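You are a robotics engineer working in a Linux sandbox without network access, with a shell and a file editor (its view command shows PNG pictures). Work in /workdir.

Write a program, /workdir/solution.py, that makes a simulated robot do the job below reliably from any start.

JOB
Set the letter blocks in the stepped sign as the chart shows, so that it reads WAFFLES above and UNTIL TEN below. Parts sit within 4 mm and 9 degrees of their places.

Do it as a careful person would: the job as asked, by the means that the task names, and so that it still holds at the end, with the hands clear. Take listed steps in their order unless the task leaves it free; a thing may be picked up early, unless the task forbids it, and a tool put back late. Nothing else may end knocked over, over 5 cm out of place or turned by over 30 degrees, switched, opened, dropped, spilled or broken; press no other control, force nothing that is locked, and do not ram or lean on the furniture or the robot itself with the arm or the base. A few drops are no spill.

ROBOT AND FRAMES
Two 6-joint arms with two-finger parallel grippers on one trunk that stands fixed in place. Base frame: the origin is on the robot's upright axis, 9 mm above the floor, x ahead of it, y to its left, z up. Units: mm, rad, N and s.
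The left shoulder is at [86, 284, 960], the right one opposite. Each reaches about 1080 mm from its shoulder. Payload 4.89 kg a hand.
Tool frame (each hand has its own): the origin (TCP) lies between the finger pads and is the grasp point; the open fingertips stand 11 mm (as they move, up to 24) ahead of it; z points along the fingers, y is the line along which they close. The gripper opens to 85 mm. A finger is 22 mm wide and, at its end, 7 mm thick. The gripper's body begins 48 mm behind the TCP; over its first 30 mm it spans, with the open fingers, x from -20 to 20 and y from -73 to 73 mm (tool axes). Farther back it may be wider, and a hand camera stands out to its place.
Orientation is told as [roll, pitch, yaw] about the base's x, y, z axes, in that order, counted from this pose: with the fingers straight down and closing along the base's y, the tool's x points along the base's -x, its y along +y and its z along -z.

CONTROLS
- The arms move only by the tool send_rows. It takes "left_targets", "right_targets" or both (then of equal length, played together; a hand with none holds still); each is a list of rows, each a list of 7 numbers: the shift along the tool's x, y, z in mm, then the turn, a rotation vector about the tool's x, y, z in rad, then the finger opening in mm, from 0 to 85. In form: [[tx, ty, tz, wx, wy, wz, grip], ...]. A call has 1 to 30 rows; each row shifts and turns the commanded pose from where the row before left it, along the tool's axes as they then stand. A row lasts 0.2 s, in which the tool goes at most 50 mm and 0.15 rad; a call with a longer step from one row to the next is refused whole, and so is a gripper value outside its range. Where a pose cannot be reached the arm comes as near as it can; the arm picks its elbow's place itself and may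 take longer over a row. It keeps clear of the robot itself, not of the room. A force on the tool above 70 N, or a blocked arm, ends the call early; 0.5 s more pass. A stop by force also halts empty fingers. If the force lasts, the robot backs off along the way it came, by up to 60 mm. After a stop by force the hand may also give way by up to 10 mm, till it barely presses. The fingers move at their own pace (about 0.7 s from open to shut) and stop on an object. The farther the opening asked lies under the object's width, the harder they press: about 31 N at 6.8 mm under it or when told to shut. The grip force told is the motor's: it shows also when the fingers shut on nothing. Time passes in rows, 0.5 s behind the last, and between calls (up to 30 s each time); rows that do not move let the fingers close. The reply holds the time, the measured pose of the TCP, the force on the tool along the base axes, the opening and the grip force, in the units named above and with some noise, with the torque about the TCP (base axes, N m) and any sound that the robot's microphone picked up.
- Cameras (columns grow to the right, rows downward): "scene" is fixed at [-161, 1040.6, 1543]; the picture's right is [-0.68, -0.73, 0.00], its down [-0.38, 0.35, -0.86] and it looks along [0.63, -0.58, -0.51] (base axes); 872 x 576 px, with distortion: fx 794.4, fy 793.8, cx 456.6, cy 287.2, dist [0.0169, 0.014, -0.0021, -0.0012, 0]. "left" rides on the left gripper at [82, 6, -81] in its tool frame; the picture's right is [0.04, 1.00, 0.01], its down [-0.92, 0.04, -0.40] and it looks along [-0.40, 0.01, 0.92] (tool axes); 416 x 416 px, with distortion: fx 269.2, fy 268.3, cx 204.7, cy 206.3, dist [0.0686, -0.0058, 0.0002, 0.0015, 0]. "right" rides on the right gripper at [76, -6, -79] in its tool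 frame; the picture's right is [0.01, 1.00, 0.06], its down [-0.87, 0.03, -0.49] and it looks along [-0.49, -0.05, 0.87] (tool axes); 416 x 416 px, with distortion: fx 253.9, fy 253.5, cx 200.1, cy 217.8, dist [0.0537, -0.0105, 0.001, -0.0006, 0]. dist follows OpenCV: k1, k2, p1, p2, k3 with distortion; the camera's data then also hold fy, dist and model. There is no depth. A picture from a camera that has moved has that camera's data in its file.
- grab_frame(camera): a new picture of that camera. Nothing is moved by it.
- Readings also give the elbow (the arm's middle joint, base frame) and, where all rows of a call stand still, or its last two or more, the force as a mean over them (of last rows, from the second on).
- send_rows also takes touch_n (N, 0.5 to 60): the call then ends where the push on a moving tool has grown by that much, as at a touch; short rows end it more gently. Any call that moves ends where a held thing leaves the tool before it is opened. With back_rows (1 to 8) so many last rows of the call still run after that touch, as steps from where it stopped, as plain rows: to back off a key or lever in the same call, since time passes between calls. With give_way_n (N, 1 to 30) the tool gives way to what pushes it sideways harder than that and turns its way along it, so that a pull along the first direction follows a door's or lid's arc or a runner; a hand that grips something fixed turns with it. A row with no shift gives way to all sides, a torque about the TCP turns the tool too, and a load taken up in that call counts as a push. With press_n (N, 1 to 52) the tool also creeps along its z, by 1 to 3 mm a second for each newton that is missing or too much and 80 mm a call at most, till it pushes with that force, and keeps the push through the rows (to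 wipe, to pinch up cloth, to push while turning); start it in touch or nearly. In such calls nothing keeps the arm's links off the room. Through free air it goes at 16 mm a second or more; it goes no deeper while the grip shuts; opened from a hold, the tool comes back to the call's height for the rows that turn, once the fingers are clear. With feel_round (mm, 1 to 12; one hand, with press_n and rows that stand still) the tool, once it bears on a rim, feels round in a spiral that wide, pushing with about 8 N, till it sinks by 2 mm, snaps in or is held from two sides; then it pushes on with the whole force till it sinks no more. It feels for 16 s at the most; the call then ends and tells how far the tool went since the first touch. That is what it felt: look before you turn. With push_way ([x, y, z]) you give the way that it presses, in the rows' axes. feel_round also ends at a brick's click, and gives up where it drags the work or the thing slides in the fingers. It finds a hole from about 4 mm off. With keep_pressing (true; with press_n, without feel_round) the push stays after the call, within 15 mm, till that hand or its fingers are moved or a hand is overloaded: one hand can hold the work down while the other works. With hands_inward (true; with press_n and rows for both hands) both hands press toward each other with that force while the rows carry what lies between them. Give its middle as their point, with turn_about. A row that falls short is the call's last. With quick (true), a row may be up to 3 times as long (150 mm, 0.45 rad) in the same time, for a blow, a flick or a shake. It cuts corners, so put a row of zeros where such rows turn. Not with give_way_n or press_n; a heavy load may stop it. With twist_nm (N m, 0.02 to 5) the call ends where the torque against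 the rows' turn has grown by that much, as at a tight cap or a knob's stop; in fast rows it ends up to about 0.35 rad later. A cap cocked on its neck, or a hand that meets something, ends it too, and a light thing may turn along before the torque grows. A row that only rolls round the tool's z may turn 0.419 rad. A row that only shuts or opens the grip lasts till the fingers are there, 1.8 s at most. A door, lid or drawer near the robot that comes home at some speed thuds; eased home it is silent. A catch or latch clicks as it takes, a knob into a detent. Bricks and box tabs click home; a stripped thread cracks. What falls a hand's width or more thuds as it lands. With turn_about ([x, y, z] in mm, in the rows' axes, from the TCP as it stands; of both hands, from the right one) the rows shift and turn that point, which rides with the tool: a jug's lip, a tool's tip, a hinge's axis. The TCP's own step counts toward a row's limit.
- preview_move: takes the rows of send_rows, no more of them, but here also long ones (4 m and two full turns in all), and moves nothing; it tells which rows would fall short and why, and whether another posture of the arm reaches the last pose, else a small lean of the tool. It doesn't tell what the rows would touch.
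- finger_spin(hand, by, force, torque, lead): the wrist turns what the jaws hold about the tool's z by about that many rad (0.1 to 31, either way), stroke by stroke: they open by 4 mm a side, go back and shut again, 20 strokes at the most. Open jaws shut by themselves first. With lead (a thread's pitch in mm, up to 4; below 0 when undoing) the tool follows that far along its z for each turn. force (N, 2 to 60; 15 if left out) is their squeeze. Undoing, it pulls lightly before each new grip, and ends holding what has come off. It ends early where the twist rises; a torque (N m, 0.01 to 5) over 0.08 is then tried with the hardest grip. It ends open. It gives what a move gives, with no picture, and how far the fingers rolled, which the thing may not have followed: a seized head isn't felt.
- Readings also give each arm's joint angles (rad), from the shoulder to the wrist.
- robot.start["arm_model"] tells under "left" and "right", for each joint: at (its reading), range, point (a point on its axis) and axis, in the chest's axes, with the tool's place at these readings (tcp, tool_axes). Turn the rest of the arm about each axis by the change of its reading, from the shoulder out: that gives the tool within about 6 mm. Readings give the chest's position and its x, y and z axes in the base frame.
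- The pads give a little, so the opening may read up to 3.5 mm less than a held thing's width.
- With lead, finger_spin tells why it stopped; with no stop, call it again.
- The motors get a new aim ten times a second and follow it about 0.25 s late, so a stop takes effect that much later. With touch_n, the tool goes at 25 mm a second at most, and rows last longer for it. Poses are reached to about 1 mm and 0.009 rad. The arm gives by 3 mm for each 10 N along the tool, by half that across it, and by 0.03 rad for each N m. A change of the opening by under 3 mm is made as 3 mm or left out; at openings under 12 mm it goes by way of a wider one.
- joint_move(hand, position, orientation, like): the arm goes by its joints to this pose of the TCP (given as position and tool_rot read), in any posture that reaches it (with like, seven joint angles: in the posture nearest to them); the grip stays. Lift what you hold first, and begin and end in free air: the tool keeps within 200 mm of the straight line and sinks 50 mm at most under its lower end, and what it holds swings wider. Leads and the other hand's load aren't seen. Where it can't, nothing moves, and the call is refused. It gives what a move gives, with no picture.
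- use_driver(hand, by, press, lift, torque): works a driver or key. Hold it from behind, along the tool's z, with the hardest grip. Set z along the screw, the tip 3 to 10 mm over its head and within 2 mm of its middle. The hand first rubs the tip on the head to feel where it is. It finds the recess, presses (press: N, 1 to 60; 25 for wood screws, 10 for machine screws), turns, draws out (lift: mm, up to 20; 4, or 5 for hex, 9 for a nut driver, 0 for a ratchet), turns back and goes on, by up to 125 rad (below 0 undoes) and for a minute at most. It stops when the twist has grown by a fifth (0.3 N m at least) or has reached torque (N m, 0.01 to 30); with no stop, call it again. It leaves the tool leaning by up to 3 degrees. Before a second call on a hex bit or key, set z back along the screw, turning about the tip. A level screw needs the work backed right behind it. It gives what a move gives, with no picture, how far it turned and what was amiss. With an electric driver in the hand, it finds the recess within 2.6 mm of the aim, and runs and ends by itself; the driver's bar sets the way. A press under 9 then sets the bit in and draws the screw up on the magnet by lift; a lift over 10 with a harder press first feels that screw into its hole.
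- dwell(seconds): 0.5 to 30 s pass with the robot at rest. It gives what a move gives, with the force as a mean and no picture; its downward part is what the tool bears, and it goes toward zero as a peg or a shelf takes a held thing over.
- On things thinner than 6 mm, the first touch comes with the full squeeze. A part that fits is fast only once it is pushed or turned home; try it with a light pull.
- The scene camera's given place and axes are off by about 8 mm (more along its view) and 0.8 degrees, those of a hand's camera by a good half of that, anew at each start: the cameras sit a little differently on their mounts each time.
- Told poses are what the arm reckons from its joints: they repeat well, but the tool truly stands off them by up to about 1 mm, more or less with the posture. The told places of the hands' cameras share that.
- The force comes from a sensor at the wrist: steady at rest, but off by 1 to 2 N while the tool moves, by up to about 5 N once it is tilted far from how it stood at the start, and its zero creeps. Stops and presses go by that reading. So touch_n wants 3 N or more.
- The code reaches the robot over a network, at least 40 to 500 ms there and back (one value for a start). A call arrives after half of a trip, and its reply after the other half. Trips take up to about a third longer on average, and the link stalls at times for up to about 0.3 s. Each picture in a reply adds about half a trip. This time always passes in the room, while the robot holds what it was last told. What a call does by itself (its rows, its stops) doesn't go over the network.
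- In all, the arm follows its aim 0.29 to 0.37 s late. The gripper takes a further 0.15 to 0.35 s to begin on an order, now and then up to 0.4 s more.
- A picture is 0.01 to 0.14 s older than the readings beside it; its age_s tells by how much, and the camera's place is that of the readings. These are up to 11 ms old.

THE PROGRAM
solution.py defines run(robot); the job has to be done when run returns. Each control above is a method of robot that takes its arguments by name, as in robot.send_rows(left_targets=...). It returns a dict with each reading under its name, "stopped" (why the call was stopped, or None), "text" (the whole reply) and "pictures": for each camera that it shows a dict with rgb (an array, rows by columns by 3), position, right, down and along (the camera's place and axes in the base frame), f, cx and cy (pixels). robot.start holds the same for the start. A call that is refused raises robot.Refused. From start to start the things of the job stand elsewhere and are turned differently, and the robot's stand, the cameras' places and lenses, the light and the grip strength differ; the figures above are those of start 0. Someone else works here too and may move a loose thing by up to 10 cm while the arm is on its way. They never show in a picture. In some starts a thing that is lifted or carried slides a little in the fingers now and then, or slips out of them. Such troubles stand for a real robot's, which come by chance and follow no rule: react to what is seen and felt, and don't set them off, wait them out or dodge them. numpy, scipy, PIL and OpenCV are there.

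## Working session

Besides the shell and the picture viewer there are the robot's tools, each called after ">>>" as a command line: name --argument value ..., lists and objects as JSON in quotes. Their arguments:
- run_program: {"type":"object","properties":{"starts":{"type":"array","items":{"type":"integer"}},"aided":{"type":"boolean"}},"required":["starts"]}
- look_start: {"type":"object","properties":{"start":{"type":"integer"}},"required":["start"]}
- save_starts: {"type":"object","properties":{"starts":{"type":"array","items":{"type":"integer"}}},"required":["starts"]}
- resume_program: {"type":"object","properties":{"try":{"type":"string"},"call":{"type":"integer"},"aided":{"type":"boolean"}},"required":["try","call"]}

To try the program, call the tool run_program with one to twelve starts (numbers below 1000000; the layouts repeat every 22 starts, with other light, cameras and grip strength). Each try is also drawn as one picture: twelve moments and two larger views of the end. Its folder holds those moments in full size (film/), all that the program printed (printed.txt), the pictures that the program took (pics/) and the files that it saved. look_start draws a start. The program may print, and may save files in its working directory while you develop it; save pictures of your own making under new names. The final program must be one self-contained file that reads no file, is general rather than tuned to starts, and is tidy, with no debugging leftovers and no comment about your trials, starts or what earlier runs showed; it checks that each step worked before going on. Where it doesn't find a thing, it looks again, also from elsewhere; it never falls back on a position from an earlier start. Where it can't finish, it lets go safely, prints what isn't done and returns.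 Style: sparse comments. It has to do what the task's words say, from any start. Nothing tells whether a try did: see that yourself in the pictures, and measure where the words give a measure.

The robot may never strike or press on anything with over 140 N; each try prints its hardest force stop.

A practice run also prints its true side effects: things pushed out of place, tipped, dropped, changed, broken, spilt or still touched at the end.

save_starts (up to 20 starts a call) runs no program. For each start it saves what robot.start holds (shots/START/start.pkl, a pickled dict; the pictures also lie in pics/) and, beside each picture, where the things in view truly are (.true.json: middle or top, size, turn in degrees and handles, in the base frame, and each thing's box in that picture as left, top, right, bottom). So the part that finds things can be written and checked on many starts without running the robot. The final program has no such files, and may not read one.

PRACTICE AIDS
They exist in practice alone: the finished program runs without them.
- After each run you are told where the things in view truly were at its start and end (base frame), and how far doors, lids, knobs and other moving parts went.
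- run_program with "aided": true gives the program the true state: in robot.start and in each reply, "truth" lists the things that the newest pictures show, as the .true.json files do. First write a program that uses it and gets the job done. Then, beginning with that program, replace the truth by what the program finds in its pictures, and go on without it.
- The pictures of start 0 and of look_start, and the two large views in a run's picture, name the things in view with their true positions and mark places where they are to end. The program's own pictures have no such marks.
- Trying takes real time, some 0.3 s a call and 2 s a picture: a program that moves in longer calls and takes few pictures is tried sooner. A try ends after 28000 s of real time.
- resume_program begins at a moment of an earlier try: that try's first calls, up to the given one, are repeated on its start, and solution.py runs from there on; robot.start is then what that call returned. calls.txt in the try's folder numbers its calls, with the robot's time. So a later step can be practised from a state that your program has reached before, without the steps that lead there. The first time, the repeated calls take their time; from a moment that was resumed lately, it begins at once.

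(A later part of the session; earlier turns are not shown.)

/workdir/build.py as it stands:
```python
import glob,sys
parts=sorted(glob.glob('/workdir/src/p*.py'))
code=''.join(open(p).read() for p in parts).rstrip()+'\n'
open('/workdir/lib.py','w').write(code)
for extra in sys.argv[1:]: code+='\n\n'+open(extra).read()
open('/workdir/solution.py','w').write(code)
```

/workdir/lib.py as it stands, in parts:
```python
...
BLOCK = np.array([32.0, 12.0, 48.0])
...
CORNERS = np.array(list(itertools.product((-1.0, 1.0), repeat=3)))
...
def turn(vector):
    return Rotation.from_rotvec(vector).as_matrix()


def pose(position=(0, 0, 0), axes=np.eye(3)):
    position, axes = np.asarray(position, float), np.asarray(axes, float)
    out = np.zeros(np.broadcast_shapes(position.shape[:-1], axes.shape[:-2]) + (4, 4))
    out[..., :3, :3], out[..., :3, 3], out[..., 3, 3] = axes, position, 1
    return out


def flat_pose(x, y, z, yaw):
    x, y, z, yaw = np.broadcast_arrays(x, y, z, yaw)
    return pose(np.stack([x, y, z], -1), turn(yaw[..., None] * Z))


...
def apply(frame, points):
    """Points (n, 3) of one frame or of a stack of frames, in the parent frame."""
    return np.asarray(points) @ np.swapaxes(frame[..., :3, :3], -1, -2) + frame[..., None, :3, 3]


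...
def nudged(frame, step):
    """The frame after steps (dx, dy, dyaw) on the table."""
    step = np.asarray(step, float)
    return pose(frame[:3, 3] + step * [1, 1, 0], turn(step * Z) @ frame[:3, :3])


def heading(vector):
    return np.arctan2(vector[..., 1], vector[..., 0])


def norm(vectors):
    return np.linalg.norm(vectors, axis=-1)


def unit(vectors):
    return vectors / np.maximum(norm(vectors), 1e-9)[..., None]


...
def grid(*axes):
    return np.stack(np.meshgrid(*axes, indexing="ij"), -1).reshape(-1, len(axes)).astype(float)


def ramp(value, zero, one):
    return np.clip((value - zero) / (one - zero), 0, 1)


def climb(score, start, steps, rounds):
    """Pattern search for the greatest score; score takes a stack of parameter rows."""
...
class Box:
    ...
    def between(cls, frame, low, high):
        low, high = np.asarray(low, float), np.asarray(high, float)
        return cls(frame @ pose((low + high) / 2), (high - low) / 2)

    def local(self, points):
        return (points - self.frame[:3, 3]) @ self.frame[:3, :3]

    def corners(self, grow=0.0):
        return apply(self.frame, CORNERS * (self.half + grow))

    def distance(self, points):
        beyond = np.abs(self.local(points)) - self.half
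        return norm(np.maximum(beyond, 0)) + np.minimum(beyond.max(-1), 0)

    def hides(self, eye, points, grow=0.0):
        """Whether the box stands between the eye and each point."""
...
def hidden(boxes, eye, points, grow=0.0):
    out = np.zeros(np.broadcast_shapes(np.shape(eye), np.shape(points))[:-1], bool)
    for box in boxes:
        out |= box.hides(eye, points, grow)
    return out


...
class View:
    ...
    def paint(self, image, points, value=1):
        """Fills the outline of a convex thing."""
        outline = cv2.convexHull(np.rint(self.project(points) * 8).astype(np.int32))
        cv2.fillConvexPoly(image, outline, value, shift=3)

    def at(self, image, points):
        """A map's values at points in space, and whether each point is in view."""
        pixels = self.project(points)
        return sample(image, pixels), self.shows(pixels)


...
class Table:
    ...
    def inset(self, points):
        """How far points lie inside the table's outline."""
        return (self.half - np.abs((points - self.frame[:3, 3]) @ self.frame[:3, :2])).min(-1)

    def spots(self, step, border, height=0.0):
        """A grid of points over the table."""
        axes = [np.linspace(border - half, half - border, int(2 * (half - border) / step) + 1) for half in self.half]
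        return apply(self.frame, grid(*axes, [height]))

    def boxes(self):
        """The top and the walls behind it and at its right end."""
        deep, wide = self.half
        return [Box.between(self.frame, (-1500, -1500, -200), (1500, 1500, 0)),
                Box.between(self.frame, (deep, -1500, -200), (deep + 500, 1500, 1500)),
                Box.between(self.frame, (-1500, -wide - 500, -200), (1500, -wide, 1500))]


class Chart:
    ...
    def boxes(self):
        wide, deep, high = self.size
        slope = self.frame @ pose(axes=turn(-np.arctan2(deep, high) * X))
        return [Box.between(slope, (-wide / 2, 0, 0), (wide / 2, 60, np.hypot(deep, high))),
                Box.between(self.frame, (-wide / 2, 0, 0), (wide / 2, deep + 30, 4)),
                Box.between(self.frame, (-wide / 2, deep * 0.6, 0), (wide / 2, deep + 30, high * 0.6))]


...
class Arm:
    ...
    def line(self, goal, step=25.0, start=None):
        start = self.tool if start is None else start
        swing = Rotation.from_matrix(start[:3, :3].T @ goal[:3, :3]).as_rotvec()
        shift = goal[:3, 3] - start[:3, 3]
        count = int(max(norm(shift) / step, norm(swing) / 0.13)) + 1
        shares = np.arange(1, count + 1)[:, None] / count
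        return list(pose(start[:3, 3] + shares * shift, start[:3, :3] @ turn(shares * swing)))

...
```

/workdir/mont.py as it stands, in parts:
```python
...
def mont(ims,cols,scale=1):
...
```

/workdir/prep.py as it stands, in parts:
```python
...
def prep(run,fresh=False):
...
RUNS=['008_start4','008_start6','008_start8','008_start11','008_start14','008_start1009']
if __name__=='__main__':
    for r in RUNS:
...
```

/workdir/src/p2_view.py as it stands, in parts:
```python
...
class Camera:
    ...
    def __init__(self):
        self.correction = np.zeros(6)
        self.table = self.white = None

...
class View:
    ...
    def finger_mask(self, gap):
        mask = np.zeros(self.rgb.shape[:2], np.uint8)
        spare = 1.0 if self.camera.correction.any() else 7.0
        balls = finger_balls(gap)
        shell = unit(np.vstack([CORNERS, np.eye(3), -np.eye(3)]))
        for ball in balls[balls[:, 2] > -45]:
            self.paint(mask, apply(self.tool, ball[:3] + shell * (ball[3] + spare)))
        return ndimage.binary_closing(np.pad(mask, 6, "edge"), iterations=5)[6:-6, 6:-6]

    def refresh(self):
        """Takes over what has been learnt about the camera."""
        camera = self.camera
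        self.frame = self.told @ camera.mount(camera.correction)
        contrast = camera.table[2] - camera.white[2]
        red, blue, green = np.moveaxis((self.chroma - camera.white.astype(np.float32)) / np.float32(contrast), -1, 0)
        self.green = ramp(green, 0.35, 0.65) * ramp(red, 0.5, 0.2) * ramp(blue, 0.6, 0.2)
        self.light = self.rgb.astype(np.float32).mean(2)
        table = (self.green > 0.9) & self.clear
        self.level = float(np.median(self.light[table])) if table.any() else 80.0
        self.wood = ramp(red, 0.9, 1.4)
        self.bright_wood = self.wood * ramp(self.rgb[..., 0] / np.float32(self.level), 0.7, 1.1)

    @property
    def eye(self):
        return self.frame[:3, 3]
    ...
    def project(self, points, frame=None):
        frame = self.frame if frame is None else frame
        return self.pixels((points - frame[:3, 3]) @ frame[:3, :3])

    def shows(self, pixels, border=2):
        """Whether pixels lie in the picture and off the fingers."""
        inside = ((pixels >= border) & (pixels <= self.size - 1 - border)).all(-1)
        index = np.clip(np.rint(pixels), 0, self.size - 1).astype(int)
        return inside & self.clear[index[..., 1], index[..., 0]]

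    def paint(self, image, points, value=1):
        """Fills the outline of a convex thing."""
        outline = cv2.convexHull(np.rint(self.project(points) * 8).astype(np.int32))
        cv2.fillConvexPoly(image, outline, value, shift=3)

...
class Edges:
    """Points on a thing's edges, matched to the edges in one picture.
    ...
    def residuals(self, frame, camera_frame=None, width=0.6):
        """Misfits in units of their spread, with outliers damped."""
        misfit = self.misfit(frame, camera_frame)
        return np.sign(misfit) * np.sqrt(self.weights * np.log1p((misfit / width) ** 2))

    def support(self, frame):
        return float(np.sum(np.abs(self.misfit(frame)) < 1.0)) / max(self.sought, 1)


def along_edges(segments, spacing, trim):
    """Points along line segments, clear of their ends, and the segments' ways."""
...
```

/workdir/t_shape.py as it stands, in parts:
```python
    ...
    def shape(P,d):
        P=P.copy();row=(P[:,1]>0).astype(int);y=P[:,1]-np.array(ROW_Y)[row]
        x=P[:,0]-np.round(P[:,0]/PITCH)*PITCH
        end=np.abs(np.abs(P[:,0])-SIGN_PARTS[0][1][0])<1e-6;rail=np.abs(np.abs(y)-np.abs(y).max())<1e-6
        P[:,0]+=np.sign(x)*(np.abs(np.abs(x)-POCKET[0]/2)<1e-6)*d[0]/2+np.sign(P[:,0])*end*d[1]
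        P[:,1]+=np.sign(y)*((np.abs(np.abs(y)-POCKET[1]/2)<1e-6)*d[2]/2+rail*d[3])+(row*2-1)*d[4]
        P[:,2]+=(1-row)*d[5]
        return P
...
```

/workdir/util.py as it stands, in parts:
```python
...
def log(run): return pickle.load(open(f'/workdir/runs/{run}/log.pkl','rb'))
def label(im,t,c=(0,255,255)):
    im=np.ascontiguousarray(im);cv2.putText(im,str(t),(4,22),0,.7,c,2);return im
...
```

View /workdir/tmp/m.png

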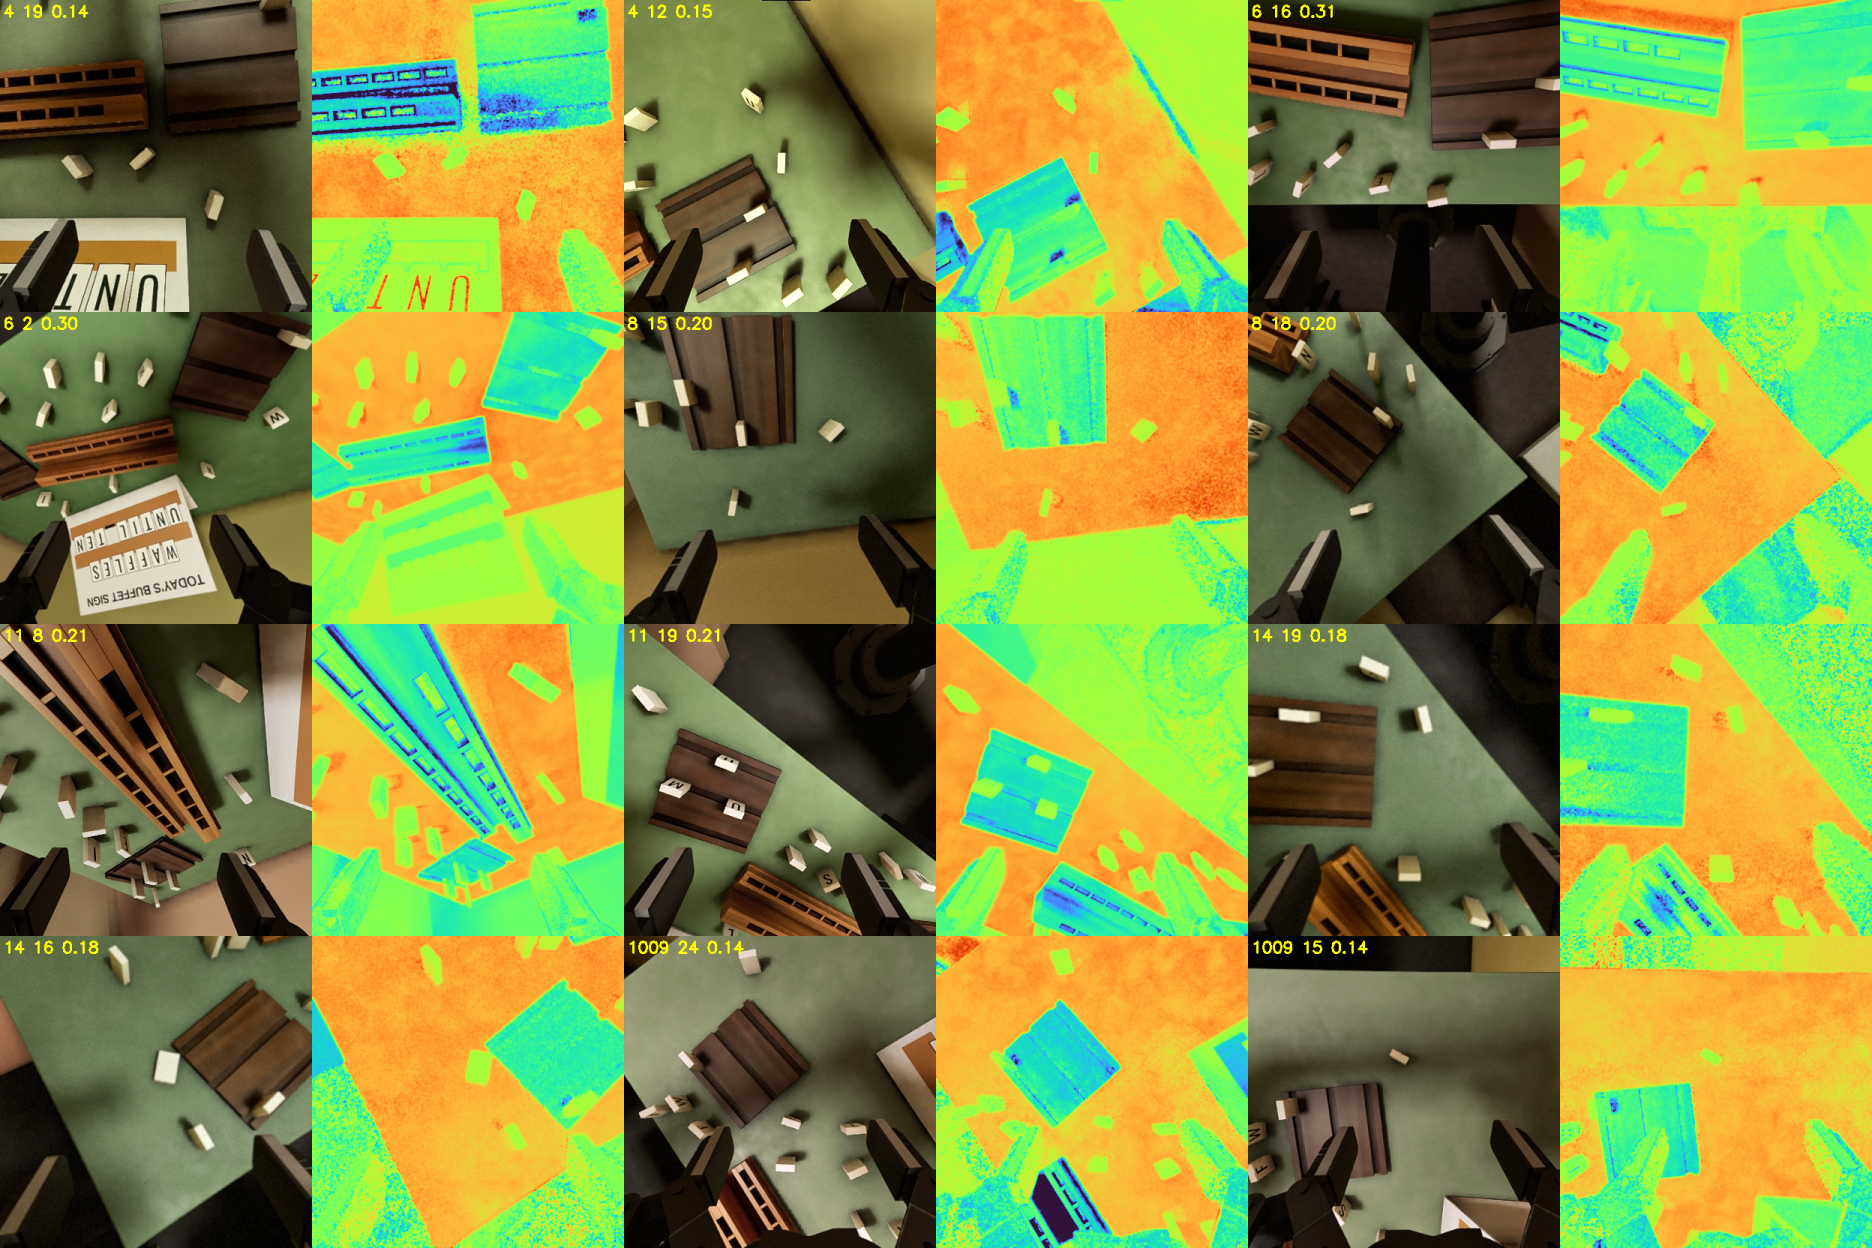

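```bash
cd /workdir && cat > t_col2.py <<'EOF'
from prep import *
for r in RUNS:
    L,V,table,chart,sign,th=prep(r)
    bl=[Box(flat_pose(*t['centre'],np.radians(t['yaw'])),np.array(t['size'])/2) for t in th if 'block' in t['name']]
    cells=table.spots(5,10,8); votes=0;n=0
    for v in V:
        g,s=v.at(v.green,cells); s&=~hidden(chart.boxes()+sign.boxes(),v.eye,cells,10); votes=votes+g*s;n=n+s
    rack=cells[(votes<0.3)&(n>1)]
    rack=rack[np.min([b.distance(rack) for b in bl+sign.boxes()+chart.boxes()],0)>25]
    for cam in('left','right'):
        B=[];R=[];S=[]
        for v in V:
            if v.name!=cam: continue
            c=v.camera; con=c.table[2]-c.white[2]
            f=np.dstack([(v.chroma-c.white)/con,v.light/v.level]).astype(np.float32)
            m=np.zeros(v.light.shape,np.uint8)
            for b in bl: v.paint(m,b.corners(-2))
            for b in sign.boxes()+chart.boxes(): v.paint(m,b.corners(2),0)
            B.append(f[(m>0)&v.clear])
            x,s=v.at(f,rack); R.append(x[s&~hidden(chart.boxes()+sign.boxes()+bl,v.eye,rack,3)])
        for n,A in(('blk',B),('rack',R)):
            A=np.vstack(A)
            print(r[9:],cam,n,'%.2f'%con,'g',np.percentile(A[:,2],[1,5,50,95,99]).round(2),'red',np.percentile(A[:,0],[5,50,95]).round(2),'L',np.percentile(A[:,3],[1,5,50,95]).round(2))
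EOF
python3 t_col2.py
```

```text
4 left blk 0.14 g [-0.49 -0.3  -0.03  0.26  0.44] red [0.07 0.68 1.85] L [0.13 0.4  1.31 2.5 ]
4 left rack 0.14 g [-2.01 -1.57 -0.8  -0.34  0.31] red [0.94 2.39 3.39] L [0.02 0.07 0.37 0.77]
4 right blk 0.15 g [-0.74 -0.51 -0.09  0.27  0.6 ] red [-0.05  0.2   1.54] L [0.06 0.35 1.49 2.06]
4 right rack 0.15 g [-2.8  -2.29 -1.07 -0.42  0.22] red [0.79 2.61 3.78] L [0.04 0.08 0.41 0.85]
6 left blk 0.30 g [-0.15 -0.07  0.04  0.65  0.95] red [-0.37  0.1   0.63] L [0.31 0.64 1.89 2.95]
6 left rack 0.30 g [-1.09 -0.97 -0.62 -0.13  0.32] red [0.38 1.24 1.76] L [0.03 0.07 0.42 1.11]
6 right blk 0.31 g [-0.1  -0.06  0.05  0.19  0.29] red [-0.09  0.28  0.65] L [0.12 0.61 1.42 2.87]
6 right rack 0.31 g [-0.98 -0.81 -0.49 -0.02  0.1 ] red [0.25 1.14 1.56] L [0.04 0.08 0.52 1.47]
8 left blk 0.20 g [-0.05 -0.    0.13  0.41  0.54] red [-0.05  0.2   0.8 ] L [0.32 0.57 1.56 2.72]
8 left rack 0.20 g [-1.63 -1.25 -0.59  0.06  0.36] red [0.46 1.78 2.57] L [0.03 0.08 0.41 1.11]
8 right blk 0.19 g [-0.2  -0.07  0.08  0.37  0.64] red [-0.09  0.27  0.96] L [0.24 0.39 1.26 2.54]
8 right rack 0.19 g [-2.05 -1.67 -0.91 -0.01  0.27] red [0.35 2.17 2.94] L [0.04 0.1  0.39 1.23]
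11 left blk 0.21 g [-0.51 -0.36 -0.02  0.18  0.45] red [-0.1   0.42  1.31] L [0.09 0.53 1.37 2.52]
11 left rack 0.21 g [-1.66 -1.33 -0.83 -0.26 -0.  ] red [0.57 1.73 2.51] L [0.02 0.07 0.48 1.23]
11 right blk 0.22 g [-0.27 -0.17  0.04  0.18  0.33] red [-0.15  0.17  0.88] L [0.21 0.56 1.63 2.58]
11 right rack 0.22 g [-1.53 -1.21 -0.68 -0.03  0.05] red [0.34 1.68 2.3 ] L [0.03 0.07 0.44 1.13]
14 left blk 0.18 g [-0.1  -0.    0.12  0.5   0.69] red [-0.03  0.31  1.21] L [0.23 0.52 1.62 2.78]
14 left rack 0.18 g [-1.63 -1.08 -0.62 -0.27 -0.  ] red [0.86 1.99 2.83] L [0.04 0.13 0.54 1.14]
14 right blk 0.17 g [-0.22 -0.07  0.06  0.51  0.73] red [0.   0.39 1.36] L [0.27 0.51 1.45 2.79]
14 right rack 0.17 g [-1.73 -1.26 -0.71 -0.33 -0.02] red [0.79 2.24 2.97] L [0.05 0.14 0.52 1.49]
1009 left blk 0.14 g [-1.01 -0.3   0.02  0.19  0.34] red [0.04 0.47 1.64] L [0.1  0.23 1.38 2.14]
1009 left rack 0.14 g [-2.31 -1.82 -1.1  -0.2   0.12] red [0.94 2.66 3.7 ] L [0.02 0.06 0.37 0.88]
1009 right blk 0.16 g [-0.09 -0.03  0.11  0.41  0.56] red [0.03 0.38 1.17] L [0.34 0.59 1.35 2.3 ]
1009 right rack 0.16 g [-1.8  -1.4  -0.72 -0.04  0.14] red [0.61 2.41 3.2 ] L [0.04 0.08 0.38 1.13]
```

```bash
cd /workdir && python3 - <<'EOF'
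import re
p='src/p2_view.py';s=open(p).read()
s=s.replace("""        self.bright_wood = self.wood * ramp(self.rgb[..., 0] / np.float32(self.level), 0.7, 1.1)
""","""        self.bright_wood = self.wood * ramp(self.rgb[..., 0] / np.float32(self.level), 0.7, 1.1)
        unlettered = cv2.morphologyEx(self.light, cv2.MORPH_CLOSE, np.ones((7, 7)))
        self.pale = (1 - self.green) * ramp(green + 0.5 * np.log((unlettered + 1) / self.level), -0.7, -0.2)
""")
open(p,'w').write(s)
EOF
cat > src/p5_blocks.py <<'EOF'
# ---------------------------------------------------------------- the blocks

STANDING, LYING, ON_EDGE = np.eye(3), turn(-np.pi / 2 * X), turn(np.pi / 2 * Y)
HALF_TURNS = pose(axes=turn(np.pi * np.array([0 * X, Y, Z, X])))
GROOVE_HEIGHT, RACK_HEIGHT = 6.0, 12.0


def box_surface(counts):
    """Points spread over the faces of the cube from -1 to 1, their normals and their shares of a face."""
    points, normals, shares = [], [], []
    for axis, side in itertools.product(range(3), (-1, 1)):
        face = grid(*[[side] if other == axis else np.linspace(-1, 1, count) * (1 - 0.5 / count)
                      for other, count in enumerate(counts)])
        points += list(face)
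        normals += [np.eye(3)[axis]] * len(face)
        shares += [1 / len(face)] * len(face)
    return np.array(points), np.array(normals), np.array(shares)


class Block:
    def __init__(self, frame, size):
        self.frame, self.size = frame, size

    @property
    def centre(self):
        return self.frame[:3, 3]

    @property
    def box(self):
        return Box(self.frame, self.size / 2)

    def edges(self, view, reach, blockers=()):
        """Matches the edges that face the camera."""
        half, eye = self.size / 2, self.box.local(view.eye)
        segments = [(a * half, b * half) for a, b in itertools.combinations(CORNERS, 2)
                    if (a != b).sum() == 1 and (a * eye > half)[a == b].any()]
        return Edges(view, self.frame, *along_edges(segments, 2.5, 2), reach, blockers=blockers)

    def refine(self, views, blockers=()):
        """Shifts and turns the block on its base till its edges fit, and tells how many do."""
        for reach in (3, 2):
            matches = [self.edges(view, reach, blockers) for view in views]
            spread = np.array([2, 2, 0.1])
            step = least_squares(lambda s: np.concatenate(
                [edges.residuals(nudged(self.frame, s * spread)) for edges in matches] + [s]), np.zeros(3)).x
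            self.frame = nudged(self.frame, step * spread)
        return np.average([edges.support(self.frame) for edges in matches], weights=[edges.sought + 1 for edges in matches])


class Evidence:
    """What some views tell of where blocks are: above 0 where they show a block, below where they don't."""

    POINTS, NORMALS, SHARES = box_surface((4, 2, 5))

    def __init__(self, views, table, chart, sign):
        self.views, self.table, self.size = views, table, BLOCK * sign.scale
        self.solids = sign.boxes()
        self.maps = []
        for view in views:
            backed, free = np.zeros(view.light.shape, np.uint8), view.clear.astype(np.uint8)
            for strip in np.array_split(table.spots(20, 8), 12):
                ahead = strip[(strip - view.eye) @ view.frame[:3, 2] > 20]
                if len(ahead):
                    view.paint(backed, ahead)
            for box in chart.boxes():
                view.paint(free, box.corners(6), 0)
            value = 3 * view.pale - 2
            self.maps.append((np.minimum(value, backed) * free).astype(np.float32))

    def explain(self, block):
        for view, image in zip(self.views, self.maps):
            view.paint(image, block.box.corners(1 + norm(block.centre - view.eye) / 400), 0)

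    def at(self, view, image, points):
        values, seen = view.at(image, points)
        middle = points.reshape(-1, 3).mean(0)
        near = [box for box in self.solids if box.hides(view.eye, middle, norm(points - middle).max())]
        return values * (seen & ~hidden(near, view.eye, points, 1.0))

    def sums(self, frames):
        """For block poses, the area (in block faces) that speaks for each and that which speaks against."""
        points = apply(frames, self.POINTS * self.size / 2)
        areas = self.SHARES * (self.NORMALS @ (self.size[1] / self.size)) / 2
        sums = np.zeros((2, len(frames)))
        for view, image in zip(self.views, self.maps):
            if view.shows(view.project(points[::10, ::5])).any():
                rays = frames[:, :3, 3] - view.eye
                weights = areas * np.abs(np.einsum("nij,ni->nj", frames[:, :3, :3], unit(rays)) @ self.NORMALS.T)
                values = self.at(view, image, points) * weights * np.minimum(1, (300 / norm(rays)) ** 2)[:, None]
                sums += np.maximum(values, 0).sum(1), np.maximum(-values, 0).sum(1)
        return sums

    def best_near(self, spot, axes, base):
        """The likeliest pose near a spot for a block that rests in this way at this height."""
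        height = base + np.abs(axes[2]) @ self.size / 2

        def frames(rows):
            return flat_pose(rows[..., 0], rows[..., 1], height, rows[..., 2]) @ pose(axes=axes)

        def score(rows):
            return np.subtract(*self.sums(frames(rows)))

        tries = grid(spot[0] + np.arange(-10, 11, 5), spot[1] + np.arange(-10, 11, 5), np.arange(8) * np.pi / 8)
        best, value = climb(score, tries[np.argmax(score(tries))], (2.5, 2.5, 0.2), 3)
        return value, frames(best)

    def find(self, spots):
        """Blocks over these spots of the table that nothing known accounts for."""
        rests = [(STANDING, 0), (STANDING, GROOVE_HEIGHT), (LYING, 0), (ON_EDGE, 0)]
        seeds = np.vstack([spots + height * Z for height in (7, 25, 40)])
        found = []
        while True:
            values = sum(self.at(view, image, seeds) * np.minimum(1, (300 / norm(seeds - view.eye)) ** 2)
                         for view, image in zip(self.views, self.maps))
            seeds, values = seeds[values > 0.6], values[values > 0.6]
            if len(seeds) < 6:
                return found
            near = norm((seeds[:, None] - seeds)[..., :2]) < 12
            spot = seeds[np.argmax(near @ values)]
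            value, frame = max((self.best_near(spot, axes, self.table.height + base) for axes, base in rests),
                               key=lambda fit: fit[0])
            (pro,), (contra,) = self.sums(frame[None])
            if value > 0.5 and contra < 0.4 * pro:
                found.append(Block(frame, self.size))
                found[-1].dbg = (pro, contra)
                self.explain(found[-1])
            else:
                print('  reject', spot.round(), round(pro, 2), round(contra, 2))
            seeds = seeds[norm((seeds - spot)[:, :2]) > 8]
            if len(seeds) < 6:
                return found


EOF
cat > t_blocks.py <<'EOF'
from prep import *
import time
def match(b,th):
    T=[t for t in th if 'block' in t['name']]
    t=min(T,key=lambda t:norm(np.array(t['centre'])-b.centre))
    return t if norm(np.array(t['centre'])-b.centre)<15 else None
def yawerr(b,t): return (np.degrees(heading(b.frame[:3,0]))-t['yaw']+90)%180-90
if __name__=='__main__':
  for r in sys.argv[1:] or RUNS:
    L,V,table,chart,sign,th=prep(r)
    t0=time.time();E=Evidence(V,table,chart,sign);B=E.find(table.spots(5,5));t1=time.time()
    err=[];ex=[]
    for b in B:
        vs=sorted([v for v in V if v.shows(v.project(b.centre),10)],key=lambda v:norm(v.eye-b.centre))[:5]
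        sup=b.refine(vs,[o.box for o in B if o is not b]+sign.boxes())
        t=match(b,th)
        if t: err.append([*(b.centre-t['centre']),yawerr(b,t),sup,b.dbg[0],b.dbg[1]/b.dbg[0]])
        else: ex.append([*b.centre[:2],b.centre[2]-table.height,sup,*b.dbg])
    err=np.array(err)
    print(r,len(B),len(err),'t %.1f %.1f'%(t1-t0,time.time()-t1),'\n max',np.abs(err).max(0),'min',err.min(0)[4:]);print(np.round(ex,2))
    pickle.dump([b.frame for b in B],open(f'tmp/blocks_{r}.pkl','wb'))
EOF
python3 build.py dev_survey.py; python3 t_blocks.py 2>&1 | tail -70
```

```text
  reject [941. 234. 777.] 0.32 0.12
  reject [935. 254. 744.] 0.46 0.28
  reject [ 642. -155.  762.] 0.49 0.04
  reject [636. 457. 744.] 0.0 0.0
  reject [616. 451. 744.] 0.08 0.18
  reject [968.  75. 762.] 0.03 0.01
  reject [961.  -6. 744.] 0.02 0.01
008_start14 15 15 t 29.6 0.5 
 max [0.653 0.724 0.271 2.054 0.96  4.036 0.286] min [0.786 0.819 0.02 ]
[]
  reject [ 749. -192.  769.] 1.45 0.78
  reject [ 687. -308.  751.] 1.15 0.66
  reject [705. 468. 769.] 1.46 1.77
  reject [ 681. -298.  751.] 1.17 0.68
  reject [ 744. -203.  769.] 1.48 0.81
  reject [ 692. -317.  751.] 1.12 0.66
  reject [1013. -283.  751.] 0.0 0.0
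  reject [ 743. -183.  769.] 1.46 0.78
  reject [710. 459. 769.] 1.46 1.76
  reject [709. 479. 769.] 1.46 1.77
  reject [973.  41. 784.] 0.06 0.0
  reject [975.  16. 769.] 0.06 0.01
  reject [ 685. -288.  784.] 1.12 0.64
  reject [ 677. -308.  784.] 1.16 0.66
  reject [978. 111. 784.] 0.08 0.0
  reject [ 697. -307.  751.] 1.11 0.65
  reject [ 755. -207.  769.] 1.45 0.78
  reject [ 753. -182.  751.] 1.45 0.77
  reject [982. 132. 769.] 0.07 0.02
  reject [980.  91. 769.] 0.08 0.0
  reject [978.  51. 769.] 0.06 0.01
  reject [ 682. -318.  751.] 1.12 0.66
  reject [620.  45. 751.] 0.0 0.0
  reject [695. -76. 751.] 0.1 0.01
  reject [980.  26. 769.] 0.06 0.01
  reject [1023. -288.  751.] 0.0 0.0
  reject [979. 167. 769.] 0.08 0.01
  reject [610. 245. 751.] 0.0 0.0
  reject [979. 101. 769.] 0.08 0.0
  reject [634. -80. 769.] 0.0 0.0
  reject [977. 121. 769.] 0.07 0.01
  reject [ 671. -299.  784.] 1.17 0.67
  reject [977.  -4. 769.] 0.03 0.0
  reject [700. 458. 784.] 1.45 1.76
  reject [941.  73. 751.] 0.03 0.0
  reject [ 691. -297.  751.] 1.17 0.68
  reject [ 739. -193.  769.] 1.45 0.77
  reject [1003. -289.  769.] 0.0 0.0
  reject [969.  25. 784.] 0.06 0.0
  reject [976.   6. 769.] 0.06 0.0
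  reject [705. -75. 751.] 0.01 0.0
  reject [978. 177. 769.] 0.13 0.06
  reject [819. 286. 751.] 0.0 0.0
  reject [1170. -161.  751.] 0.25 0.11
  reject [910. 559. 751.] 0.0 0.0
  reject [977.  61. 769.] 0.06 0.0
  reject [715. 469. 784.] 1.46 1.76
  reject [830.  75. 751.] 0.0 0.0
  reject [619.  55. 751.] 0.0 0.0
  reject [644. -79. 751.] 0.02 0.0
  reject [1022. -278.  751.] 0.0 0.0
  reject [969. 171. 784.] 0.15 0.08
  reject [969.  96. 784.] 0.05 0.01
  reject [ 675. -288.  784.] 1.13 0.64
  reject [609. 255. 751.] 0.0 0.0
  reject [981. 142. 769.] 0.07 0.0
  reject [657. 430. 751.] 0.0 0.0
008_start1009 15 14 t 23.2 0.6 
 max [1.071 0.896 0.098 1.695 0.982 6.175 0.255] min [0.743 0.965 0.033]
[[ 822.5  -248.84   28.7     0.91    2.14    0.84]]
```

```bash
cd /workdir && cat > t_crop.py <<'EOF'
from prep import *
def wire(im,v,box,off,k,c=(0,255,255)):
    P=(v.project(box.corners())-off+0.5)*k-0.5
    for i,j in itertools.combinations(range(8),2):
        if (CORNERS[i]!=CORNERS[j]).sum()==1: cv2.line(im,tuple(np.rint(P[i]).astype(int)),tuple(np.rint(P[j]).astype(int)),c,1)
def crops(V,box,maps=None,n=7,size=230):
    out=[];m=[]
    c=box.frame[:3,3]
    for i in sorted([i for i,v in enumerate(V) if v.shows(v.project(c),5)],key=lambda i:norm(V[i].eye-c))[:n]:
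        v=V[i];h=int(45*265/((c-v.eye)@v.frame[:3,2]));off=np.rint(v.project(c)).astype(int)-h;k=size/(2*h)
        cut=lambda im:cv2.resize(cv2.copyMakeBorder(im,300,300,300,300,0)[off[1]+300:off[1]+300+2*h,off[0]+300:off[0]+300+2*h],(size,size),interpolation=cv2.INTER_CUBIC)
        a=cut(np.ascontiguousarray(v.rgb[...,::-1]));wire(a,v,box,off,k);out.append(label(a,i))
        if maps is not None:
            a=cv2.cvtColor(cut(((maps[i]+2)*85).astype(np.uint8)),8);wire(a,v,box,off,k);m.append(a)
    z=[np.zeros((size,size,3),np.uint8)]*(n-len(out))
    return out+z+(m+z if maps is not None else [])
if __name__=='__main__':
    L,V,table,chart,sign,th=prep('008_start1009')
    E=Evidence(V,table,chart,sign);ims=[]
    for sp,base in(((749,-192),6),((687,-308),0),((705,468),6)):
        val,f=E.best_near(np.array(sp),STANDING,table.height+base)
        ims+=crops(V,Block(f,E.size).box,E.maps)
    cv2.imwrite('tmp/m.png',mont(ims,7))
EOF
python3 t_crop.py
```

```text
(no output)
```

View /workdir/tmp/m.png

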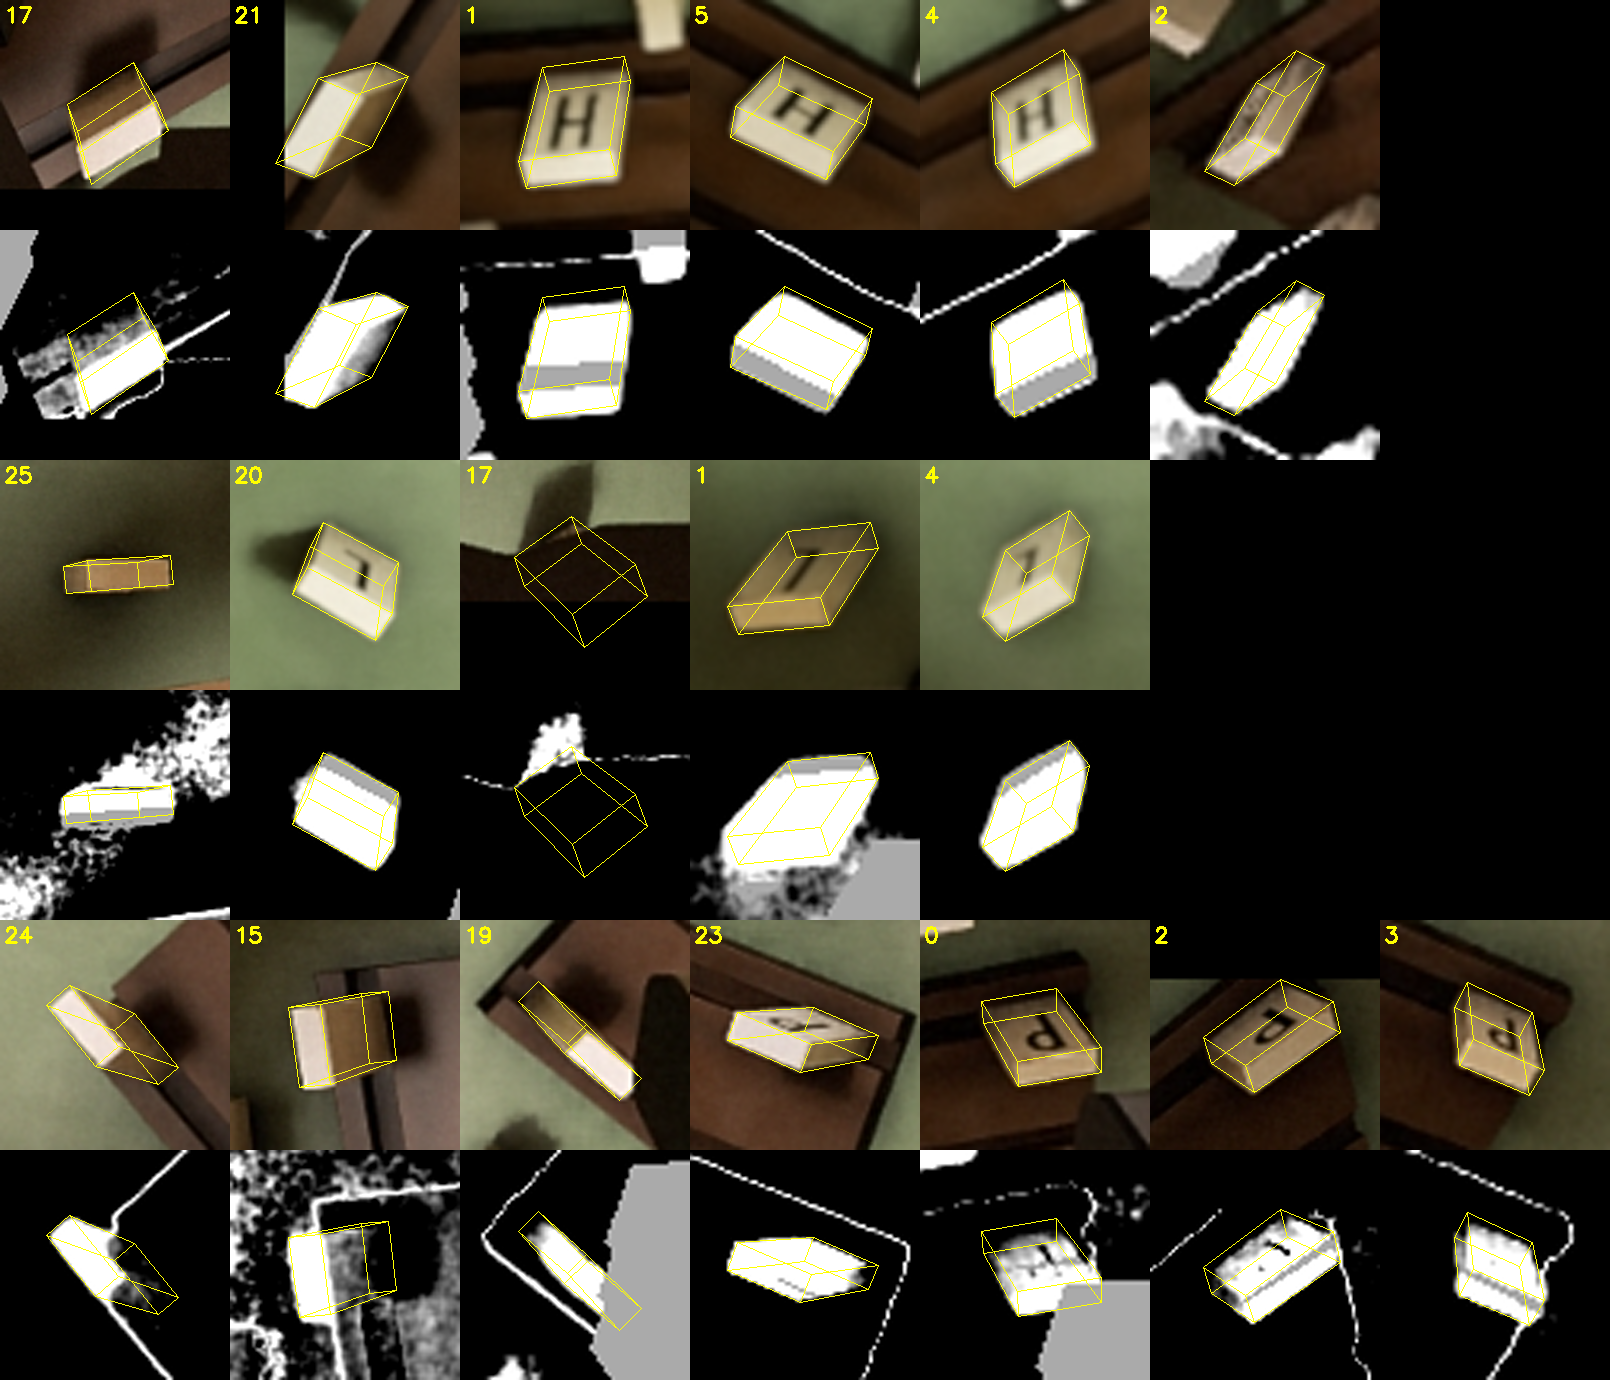

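```bash
cd /workdir && python3 - <<'EOF'
p='src/p2_view.py';s=open(p).read()
s=s.replace("""        self.pale = (1 - self.green) * ramp(green + 0.5 * np.log((unlettered + 1) / self.level), -0.7, -0.2)
""","""        unlettered = (unlettered + 1) / np.float32(self.level)
        self.brown = (1 - self.green) * ramp(green + 0.5 * np.log(unlettered), -0.3, -0.8)
        pale = (1 - self.green - self.brown) * ramp(unlettered, 0.3, 0.9)
        self.pale = cv2.morphologyEx(pale, cv2.MORPH_OPEN, np.ones((3, 3)))
""")
s=s.replace("""            self.paint(mask, apply(self.tool, ball[:3] + shell * (ball[3] + spare)))
""","""            self.paint(mask, apply(self.tool, ball[:3] + shell * (ball[3] + spare)))
        self.paint(mask, Box.between(self.tool, (-20, -73, -78), (20, 73, -48)).corners(spare + 2))
""")
s=s.replace("""    def paint(self, image""","""    def ground(self, height):
        \"\"\"The point at this height that each pixel looks at.\"\"\"
        if self.camera.rays is None:
            pixels = grid(*map(np.arange, self.size)).reshape(*self.size, 2).swapaxes(0, 1)
            flat = cv2.undistortPoints(((pixels - self.centre) / self.focal).reshape(-1, 1, 2), np.eye(3), self.dist)
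            self.camera.rays = np.dstack([flat.reshape(pixels.shape), np.ones(pixels.shape[:2])])
        rays = self.camera.rays @ self.frame[:3, :3].T
        return self.eye + rays * (height - self.eye[2]) / np.minimum(rays[..., 2:], -1e-3)

    def paint(self, image""")
s=s.replace("self.table = self.white = None","self.table = self.white = self.rays = None")
open(p,'w').write(s)
p='src/p5_blocks.py';s=open(p).read()
a=s.index("            backed, free = np.zeros");b=s.index("    def explain")
s=s[:a]+"""            free = view.clear.astype(np.uint8)
            for box in chart.boxes():
                view.paint(free, box.corners(6), 0)
            backed = table.inset(view.ground(table.height)) > 8
            self.maps.append(((view.pale * backed - 2 * view.green - 0.4 * view.brown) * free).astype(np.float32))

"""+s[b:]
s=s.replace("seeds = seeds[norm((seeds - spot)[:, :2]) > 8]","seeds = seeds[norm((seeds - spot)[:, :2]) > 12]")
open(p,'w').write(s)
EOF
python3 build.py dev_survey.py; python3 t_blocks.py 2>&1 | tail -100
```

```text
  reject [787. 266. 778.] 0.88 0.46
  reject [723. 533. 763.] 0.56 0.11
  reject [843.  37. 763.] 0.44 0.12
  reject [1052.   43.  763.] 0.45 0.05
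  reject [1160.   41.  763.] 0.44 0.06
  reject [708. 576. 745.] 0.46 0.12
  reject [626. 461. 763.] 0.83 0.53
  reject [771. 293. 763.] 0.63 0.51
  reject [767. 333. 778.] 0.58 0.45
  reject [1082.   24.  745.] 0.53 0.11
  reject [860.  77. 778.] 0.44 0.17
  reject [712. 511. 778.] 0.54 0.11
  reject [823. 105. 763.] 0.78 0.45
  reject [ 830. -160.  763.] 0.06 0.03
  reject [1107.   24.  763.] 0.52 0.1
  reject [835.  97. 778.] 0.61 0.4
  reject [801. 182. 763.] 0.26 0.12
  reject [692. 511. 778.] 0.6 0.17
  reject [682. 555. 778.] 0.56 0.13
  reject [822. 156. 778.] 0.5 0.2
  reject [842.  63. 778.] 0.47 0.16
  reject [791. 318. 778.] 0.0 0.0
  reject [777. 310. 778.] 0.59 0.46
  reject [846. 186. 763.] 0.23 0.13
  reject [834. 240. 763.] 0.41 0.21
  reject [793. 241. 778.] 0.84 0.45
  reject [825. 141. 778.] 0.63 0.28
008_start11 22 15 t 38.8 1.4 
 max [1.389 1.639 3.017 9.467 0.911 4.776 0.267] min [0.607 1.48  0.048]
[[ 824.77 -178.48   29.34    0.71    1.97    0.15]
 [ 621.88  483.63   29.34    0.77    1.64    0.18]
 [ 738.55 -153.68   29.34    0.77    1.36    0.08]
 [ 697.91  550.22    5.83    0.35    1.15    0.41]
 [ 826.02  187.22   15.56    0.36    1.      0.29]
 [ 806.31  191.72   15.56    0.4     0.97    0.31]
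 [ 862.     48.48   15.56    0.43    0.85    0.27]]
  reject [878. -44. 777.] 1.67 0.67
  reject [857. -25. 777.] 1.77 0.73
  reject [879. 156. 777.] 0.59 0.14
  reject [860.  25. 762.] 0.59 0.15
  reject [896. 102. 777.] 0.47 0.09
  reject [900. 142. 777.] 0.49 0.25
  reject [906. 233. 777.] 0.48 0.11
  reject [886. 217. 777.] 0.49 0.12
  reject [856.   5. 762.] 0.61 0.17
  reject [915.  22. 762.] 0.5 0.1
  reject [867.  86. 762.] 0.34 0.11
  reject [936. 229. 762.] 0.55 0.08
  reject [893.  77. 777.] 0.44 0.09
  reject [658. 292. 744.] 0.84 0.65
  reject [ 867. -261.  744.] 0.99 0.84
  reject [907. -33. 777.] 0.39 0.12
  reject [641. 452. 744.] 0.11 0.01
  reject [937. 204. 762.] 0.46 0.04
  reject [886. 237. 762.] 0.48 0.12
  reject [907. 208. 777.] 0.44 0.1
  reject [896. 117. 777.] 0.61 0.2
  reject [911.  -3. 777.] 0.5 0.13
  reject [849. -81. 777.] 0.19 0.02
  reject [917.  88. 777.] 0.48 0.18
  reject [904. 167. 777.] 0.48 0.21
  reject [904. -68. 762.] 0.39 0.16
  reject [ 838. -287.  777.] 0.43 0.28
  reject [933. 179. 777.] 0.45 0.02
  reject [658. 277. 744.] 0.84 0.65
  reject [870. 141. 762.] 0.4 0.28
  reject [685. 464. 762.] 0.74 0.68
  reject [749. 487. 744.] 0.36 0.39
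  reject [955. 255. 777.] 0.39 0.03
  reject [647. 317. 744.] 0.82 0.64
  reject [859.  40. 762.] 0.4 0.08
  reject [903. 182. 777.] 0.37 0.17
  reject [730. 481. 744.] 0.89 0.74
  reject [905. 258. 762.] 0.43 0.2
  reject [660. 463. 744.] 0.56 0.49
  reject [ 767. -135.  744.] 0.18 0.42
  reject [887. 202. 777.] 0.45 0.11
  reject [ 875. -100.  762.] 0.28 0.21
  reject [688. 284. 744.] 0.82 0.68
  reject [710. 475. 744.] 0.86 0.77
  reject [ 719. -182.  744.] 0.04 0.34
  reject [616. 451. 744.] 0.36 0.26
  reject [840. -91. 744.] 0.2 0.02
008_start14 28 18 t 47.5 1.4 
 max [0.654 0.935 6.09  2.262 0.955 3.515 0.207] min [0.718 0.634 0.012]
[[875.84 114.51  15.84   0.38   1.35   0.26]
 [871.82 -10.86  29.76   0.3    1.57   0.57]
 [920.96 115.35  29.76   0.39   1.12   0.1 ]
 [880.42  63.51  29.76   0.37   1.22   0.48]
 [885.03  23.81  29.76   0.33   0.81   0.21]
 [874.17 -70.91  15.84   0.4    0.86   0.17]
 [857.04 -49.49  15.84   0.54   0.74   0.11]
 [881.94 174.77  15.84   0.3    0.92   0.29]
 [913.54  58.21  29.76   0.46   0.95   0.17]
 [925.96 154.3   29.76   0.43   0.84   0.18]]
008_start1009 18 15 t 7.3 0.6 
 max [1.071 0.896 5.902 1.695 0.971 5.497 0.171] min [0.679 1.004 0.012]
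[[ 822.49 -248.79   28.7     0.92    2.29    0.13]
 [ 708.71  465.24   28.7     0.88    1.69    0.23]
 [ 752.18 -194.72   28.7     0.79    1.46    0.07]]
```

```bash
cd /workdir && cat > t_rack.py <<'EOF'
from prep import *
ims=[]
for r in RUNS:
    L,V,table,chart,sign,th=prep(r)
    xs,ys=np.arange(-360,360,2.),np.arange(-610,610,2.)
    cells=apply(table.frame,grid(xs,ys,[8])).reshape(len(xs),len(ys),3)
    votes=0;n=0
    for v in V:
        g,s=v.at(v.green,cells); s&=~hidden(chart.boxes()+sign.boxes(),v.eye,cells,3); votes=votes+s*np.where(g>.5,-3,1)
    m=(votes>0).astype(np.uint8)
    o=cv2.morphologyEx(m,cv2.MORPH_OPEN,cv2.getStructuringElement(2,(21,21)))
    for c in cv2.findContours(o,0,1)[0]:
        R=cv2.minAreaRect(c);print(r,round(sign.scale,3),np.round(np.array(R[1])*2/sign.scale))
    ims.append(m*120+o*120)
cv2.imwrite('tmp/m.png',mont(ims,3,0.7))
EOF
python3 t_rack.py
```

```text
008_start4 0.99 [34. 53.]
008_start4 0.99 [ 22. 101.]
008_start4 0.99 [187. 187.]
008_start4 0.99 [187. 185.]
008_start4 0.99 [20. 36.]
008_start4 0.99 [20. 53.]
008_start4 0.99 [38. 32.]
008_start6 0.98 [22. 22.]
008_start6 0.98 [22. 22.]
008_start6 0.98 [182. 188.]
008_start6 0.98 [189. 179.]
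008_start6 0.98 [22. 22.]
008_start8 0.929 [22. 45.]
008_start8 0.929 [24. 26.]
008_start8 0.929 [30. 28.]
008_start8 0.929 [185. 185.]
008_start8 0.929 [185. 189.]
008_start8 0.929 [28. 28.]
008_start11 0.972 [ 27. 160.]
008_start11 0.972 [27. 27.]
008_start11 0.972 [185. 188.]
008_start11 0.972 [184. 188.]
008_start11 0.972 [21. 25.]
008_start11 0.972 [27. 27.]
008_start14 0.99 [24. 48.]
008_start14 0.99 [ 24. 152.]
008_start14 0.99 [28. 26.]
008_start14 0.99 [91. 38.]
008_start14 0.99 [181. 189.]
008_start14 0.99 [184. 187.]
008_start14 0.99 [24. 24.]
008_start14 0.99 [22. 24.]
008_start1009 0.946 [21. 21.]
008_start1009 0.946 [23. 91.]
008_start1009 0.946 [89. 68.]
008_start1009 0.946 [186. 188.]
008_start1009 0.946 [184. 184.]
008_start1009 0.946 [25. 25.]
```

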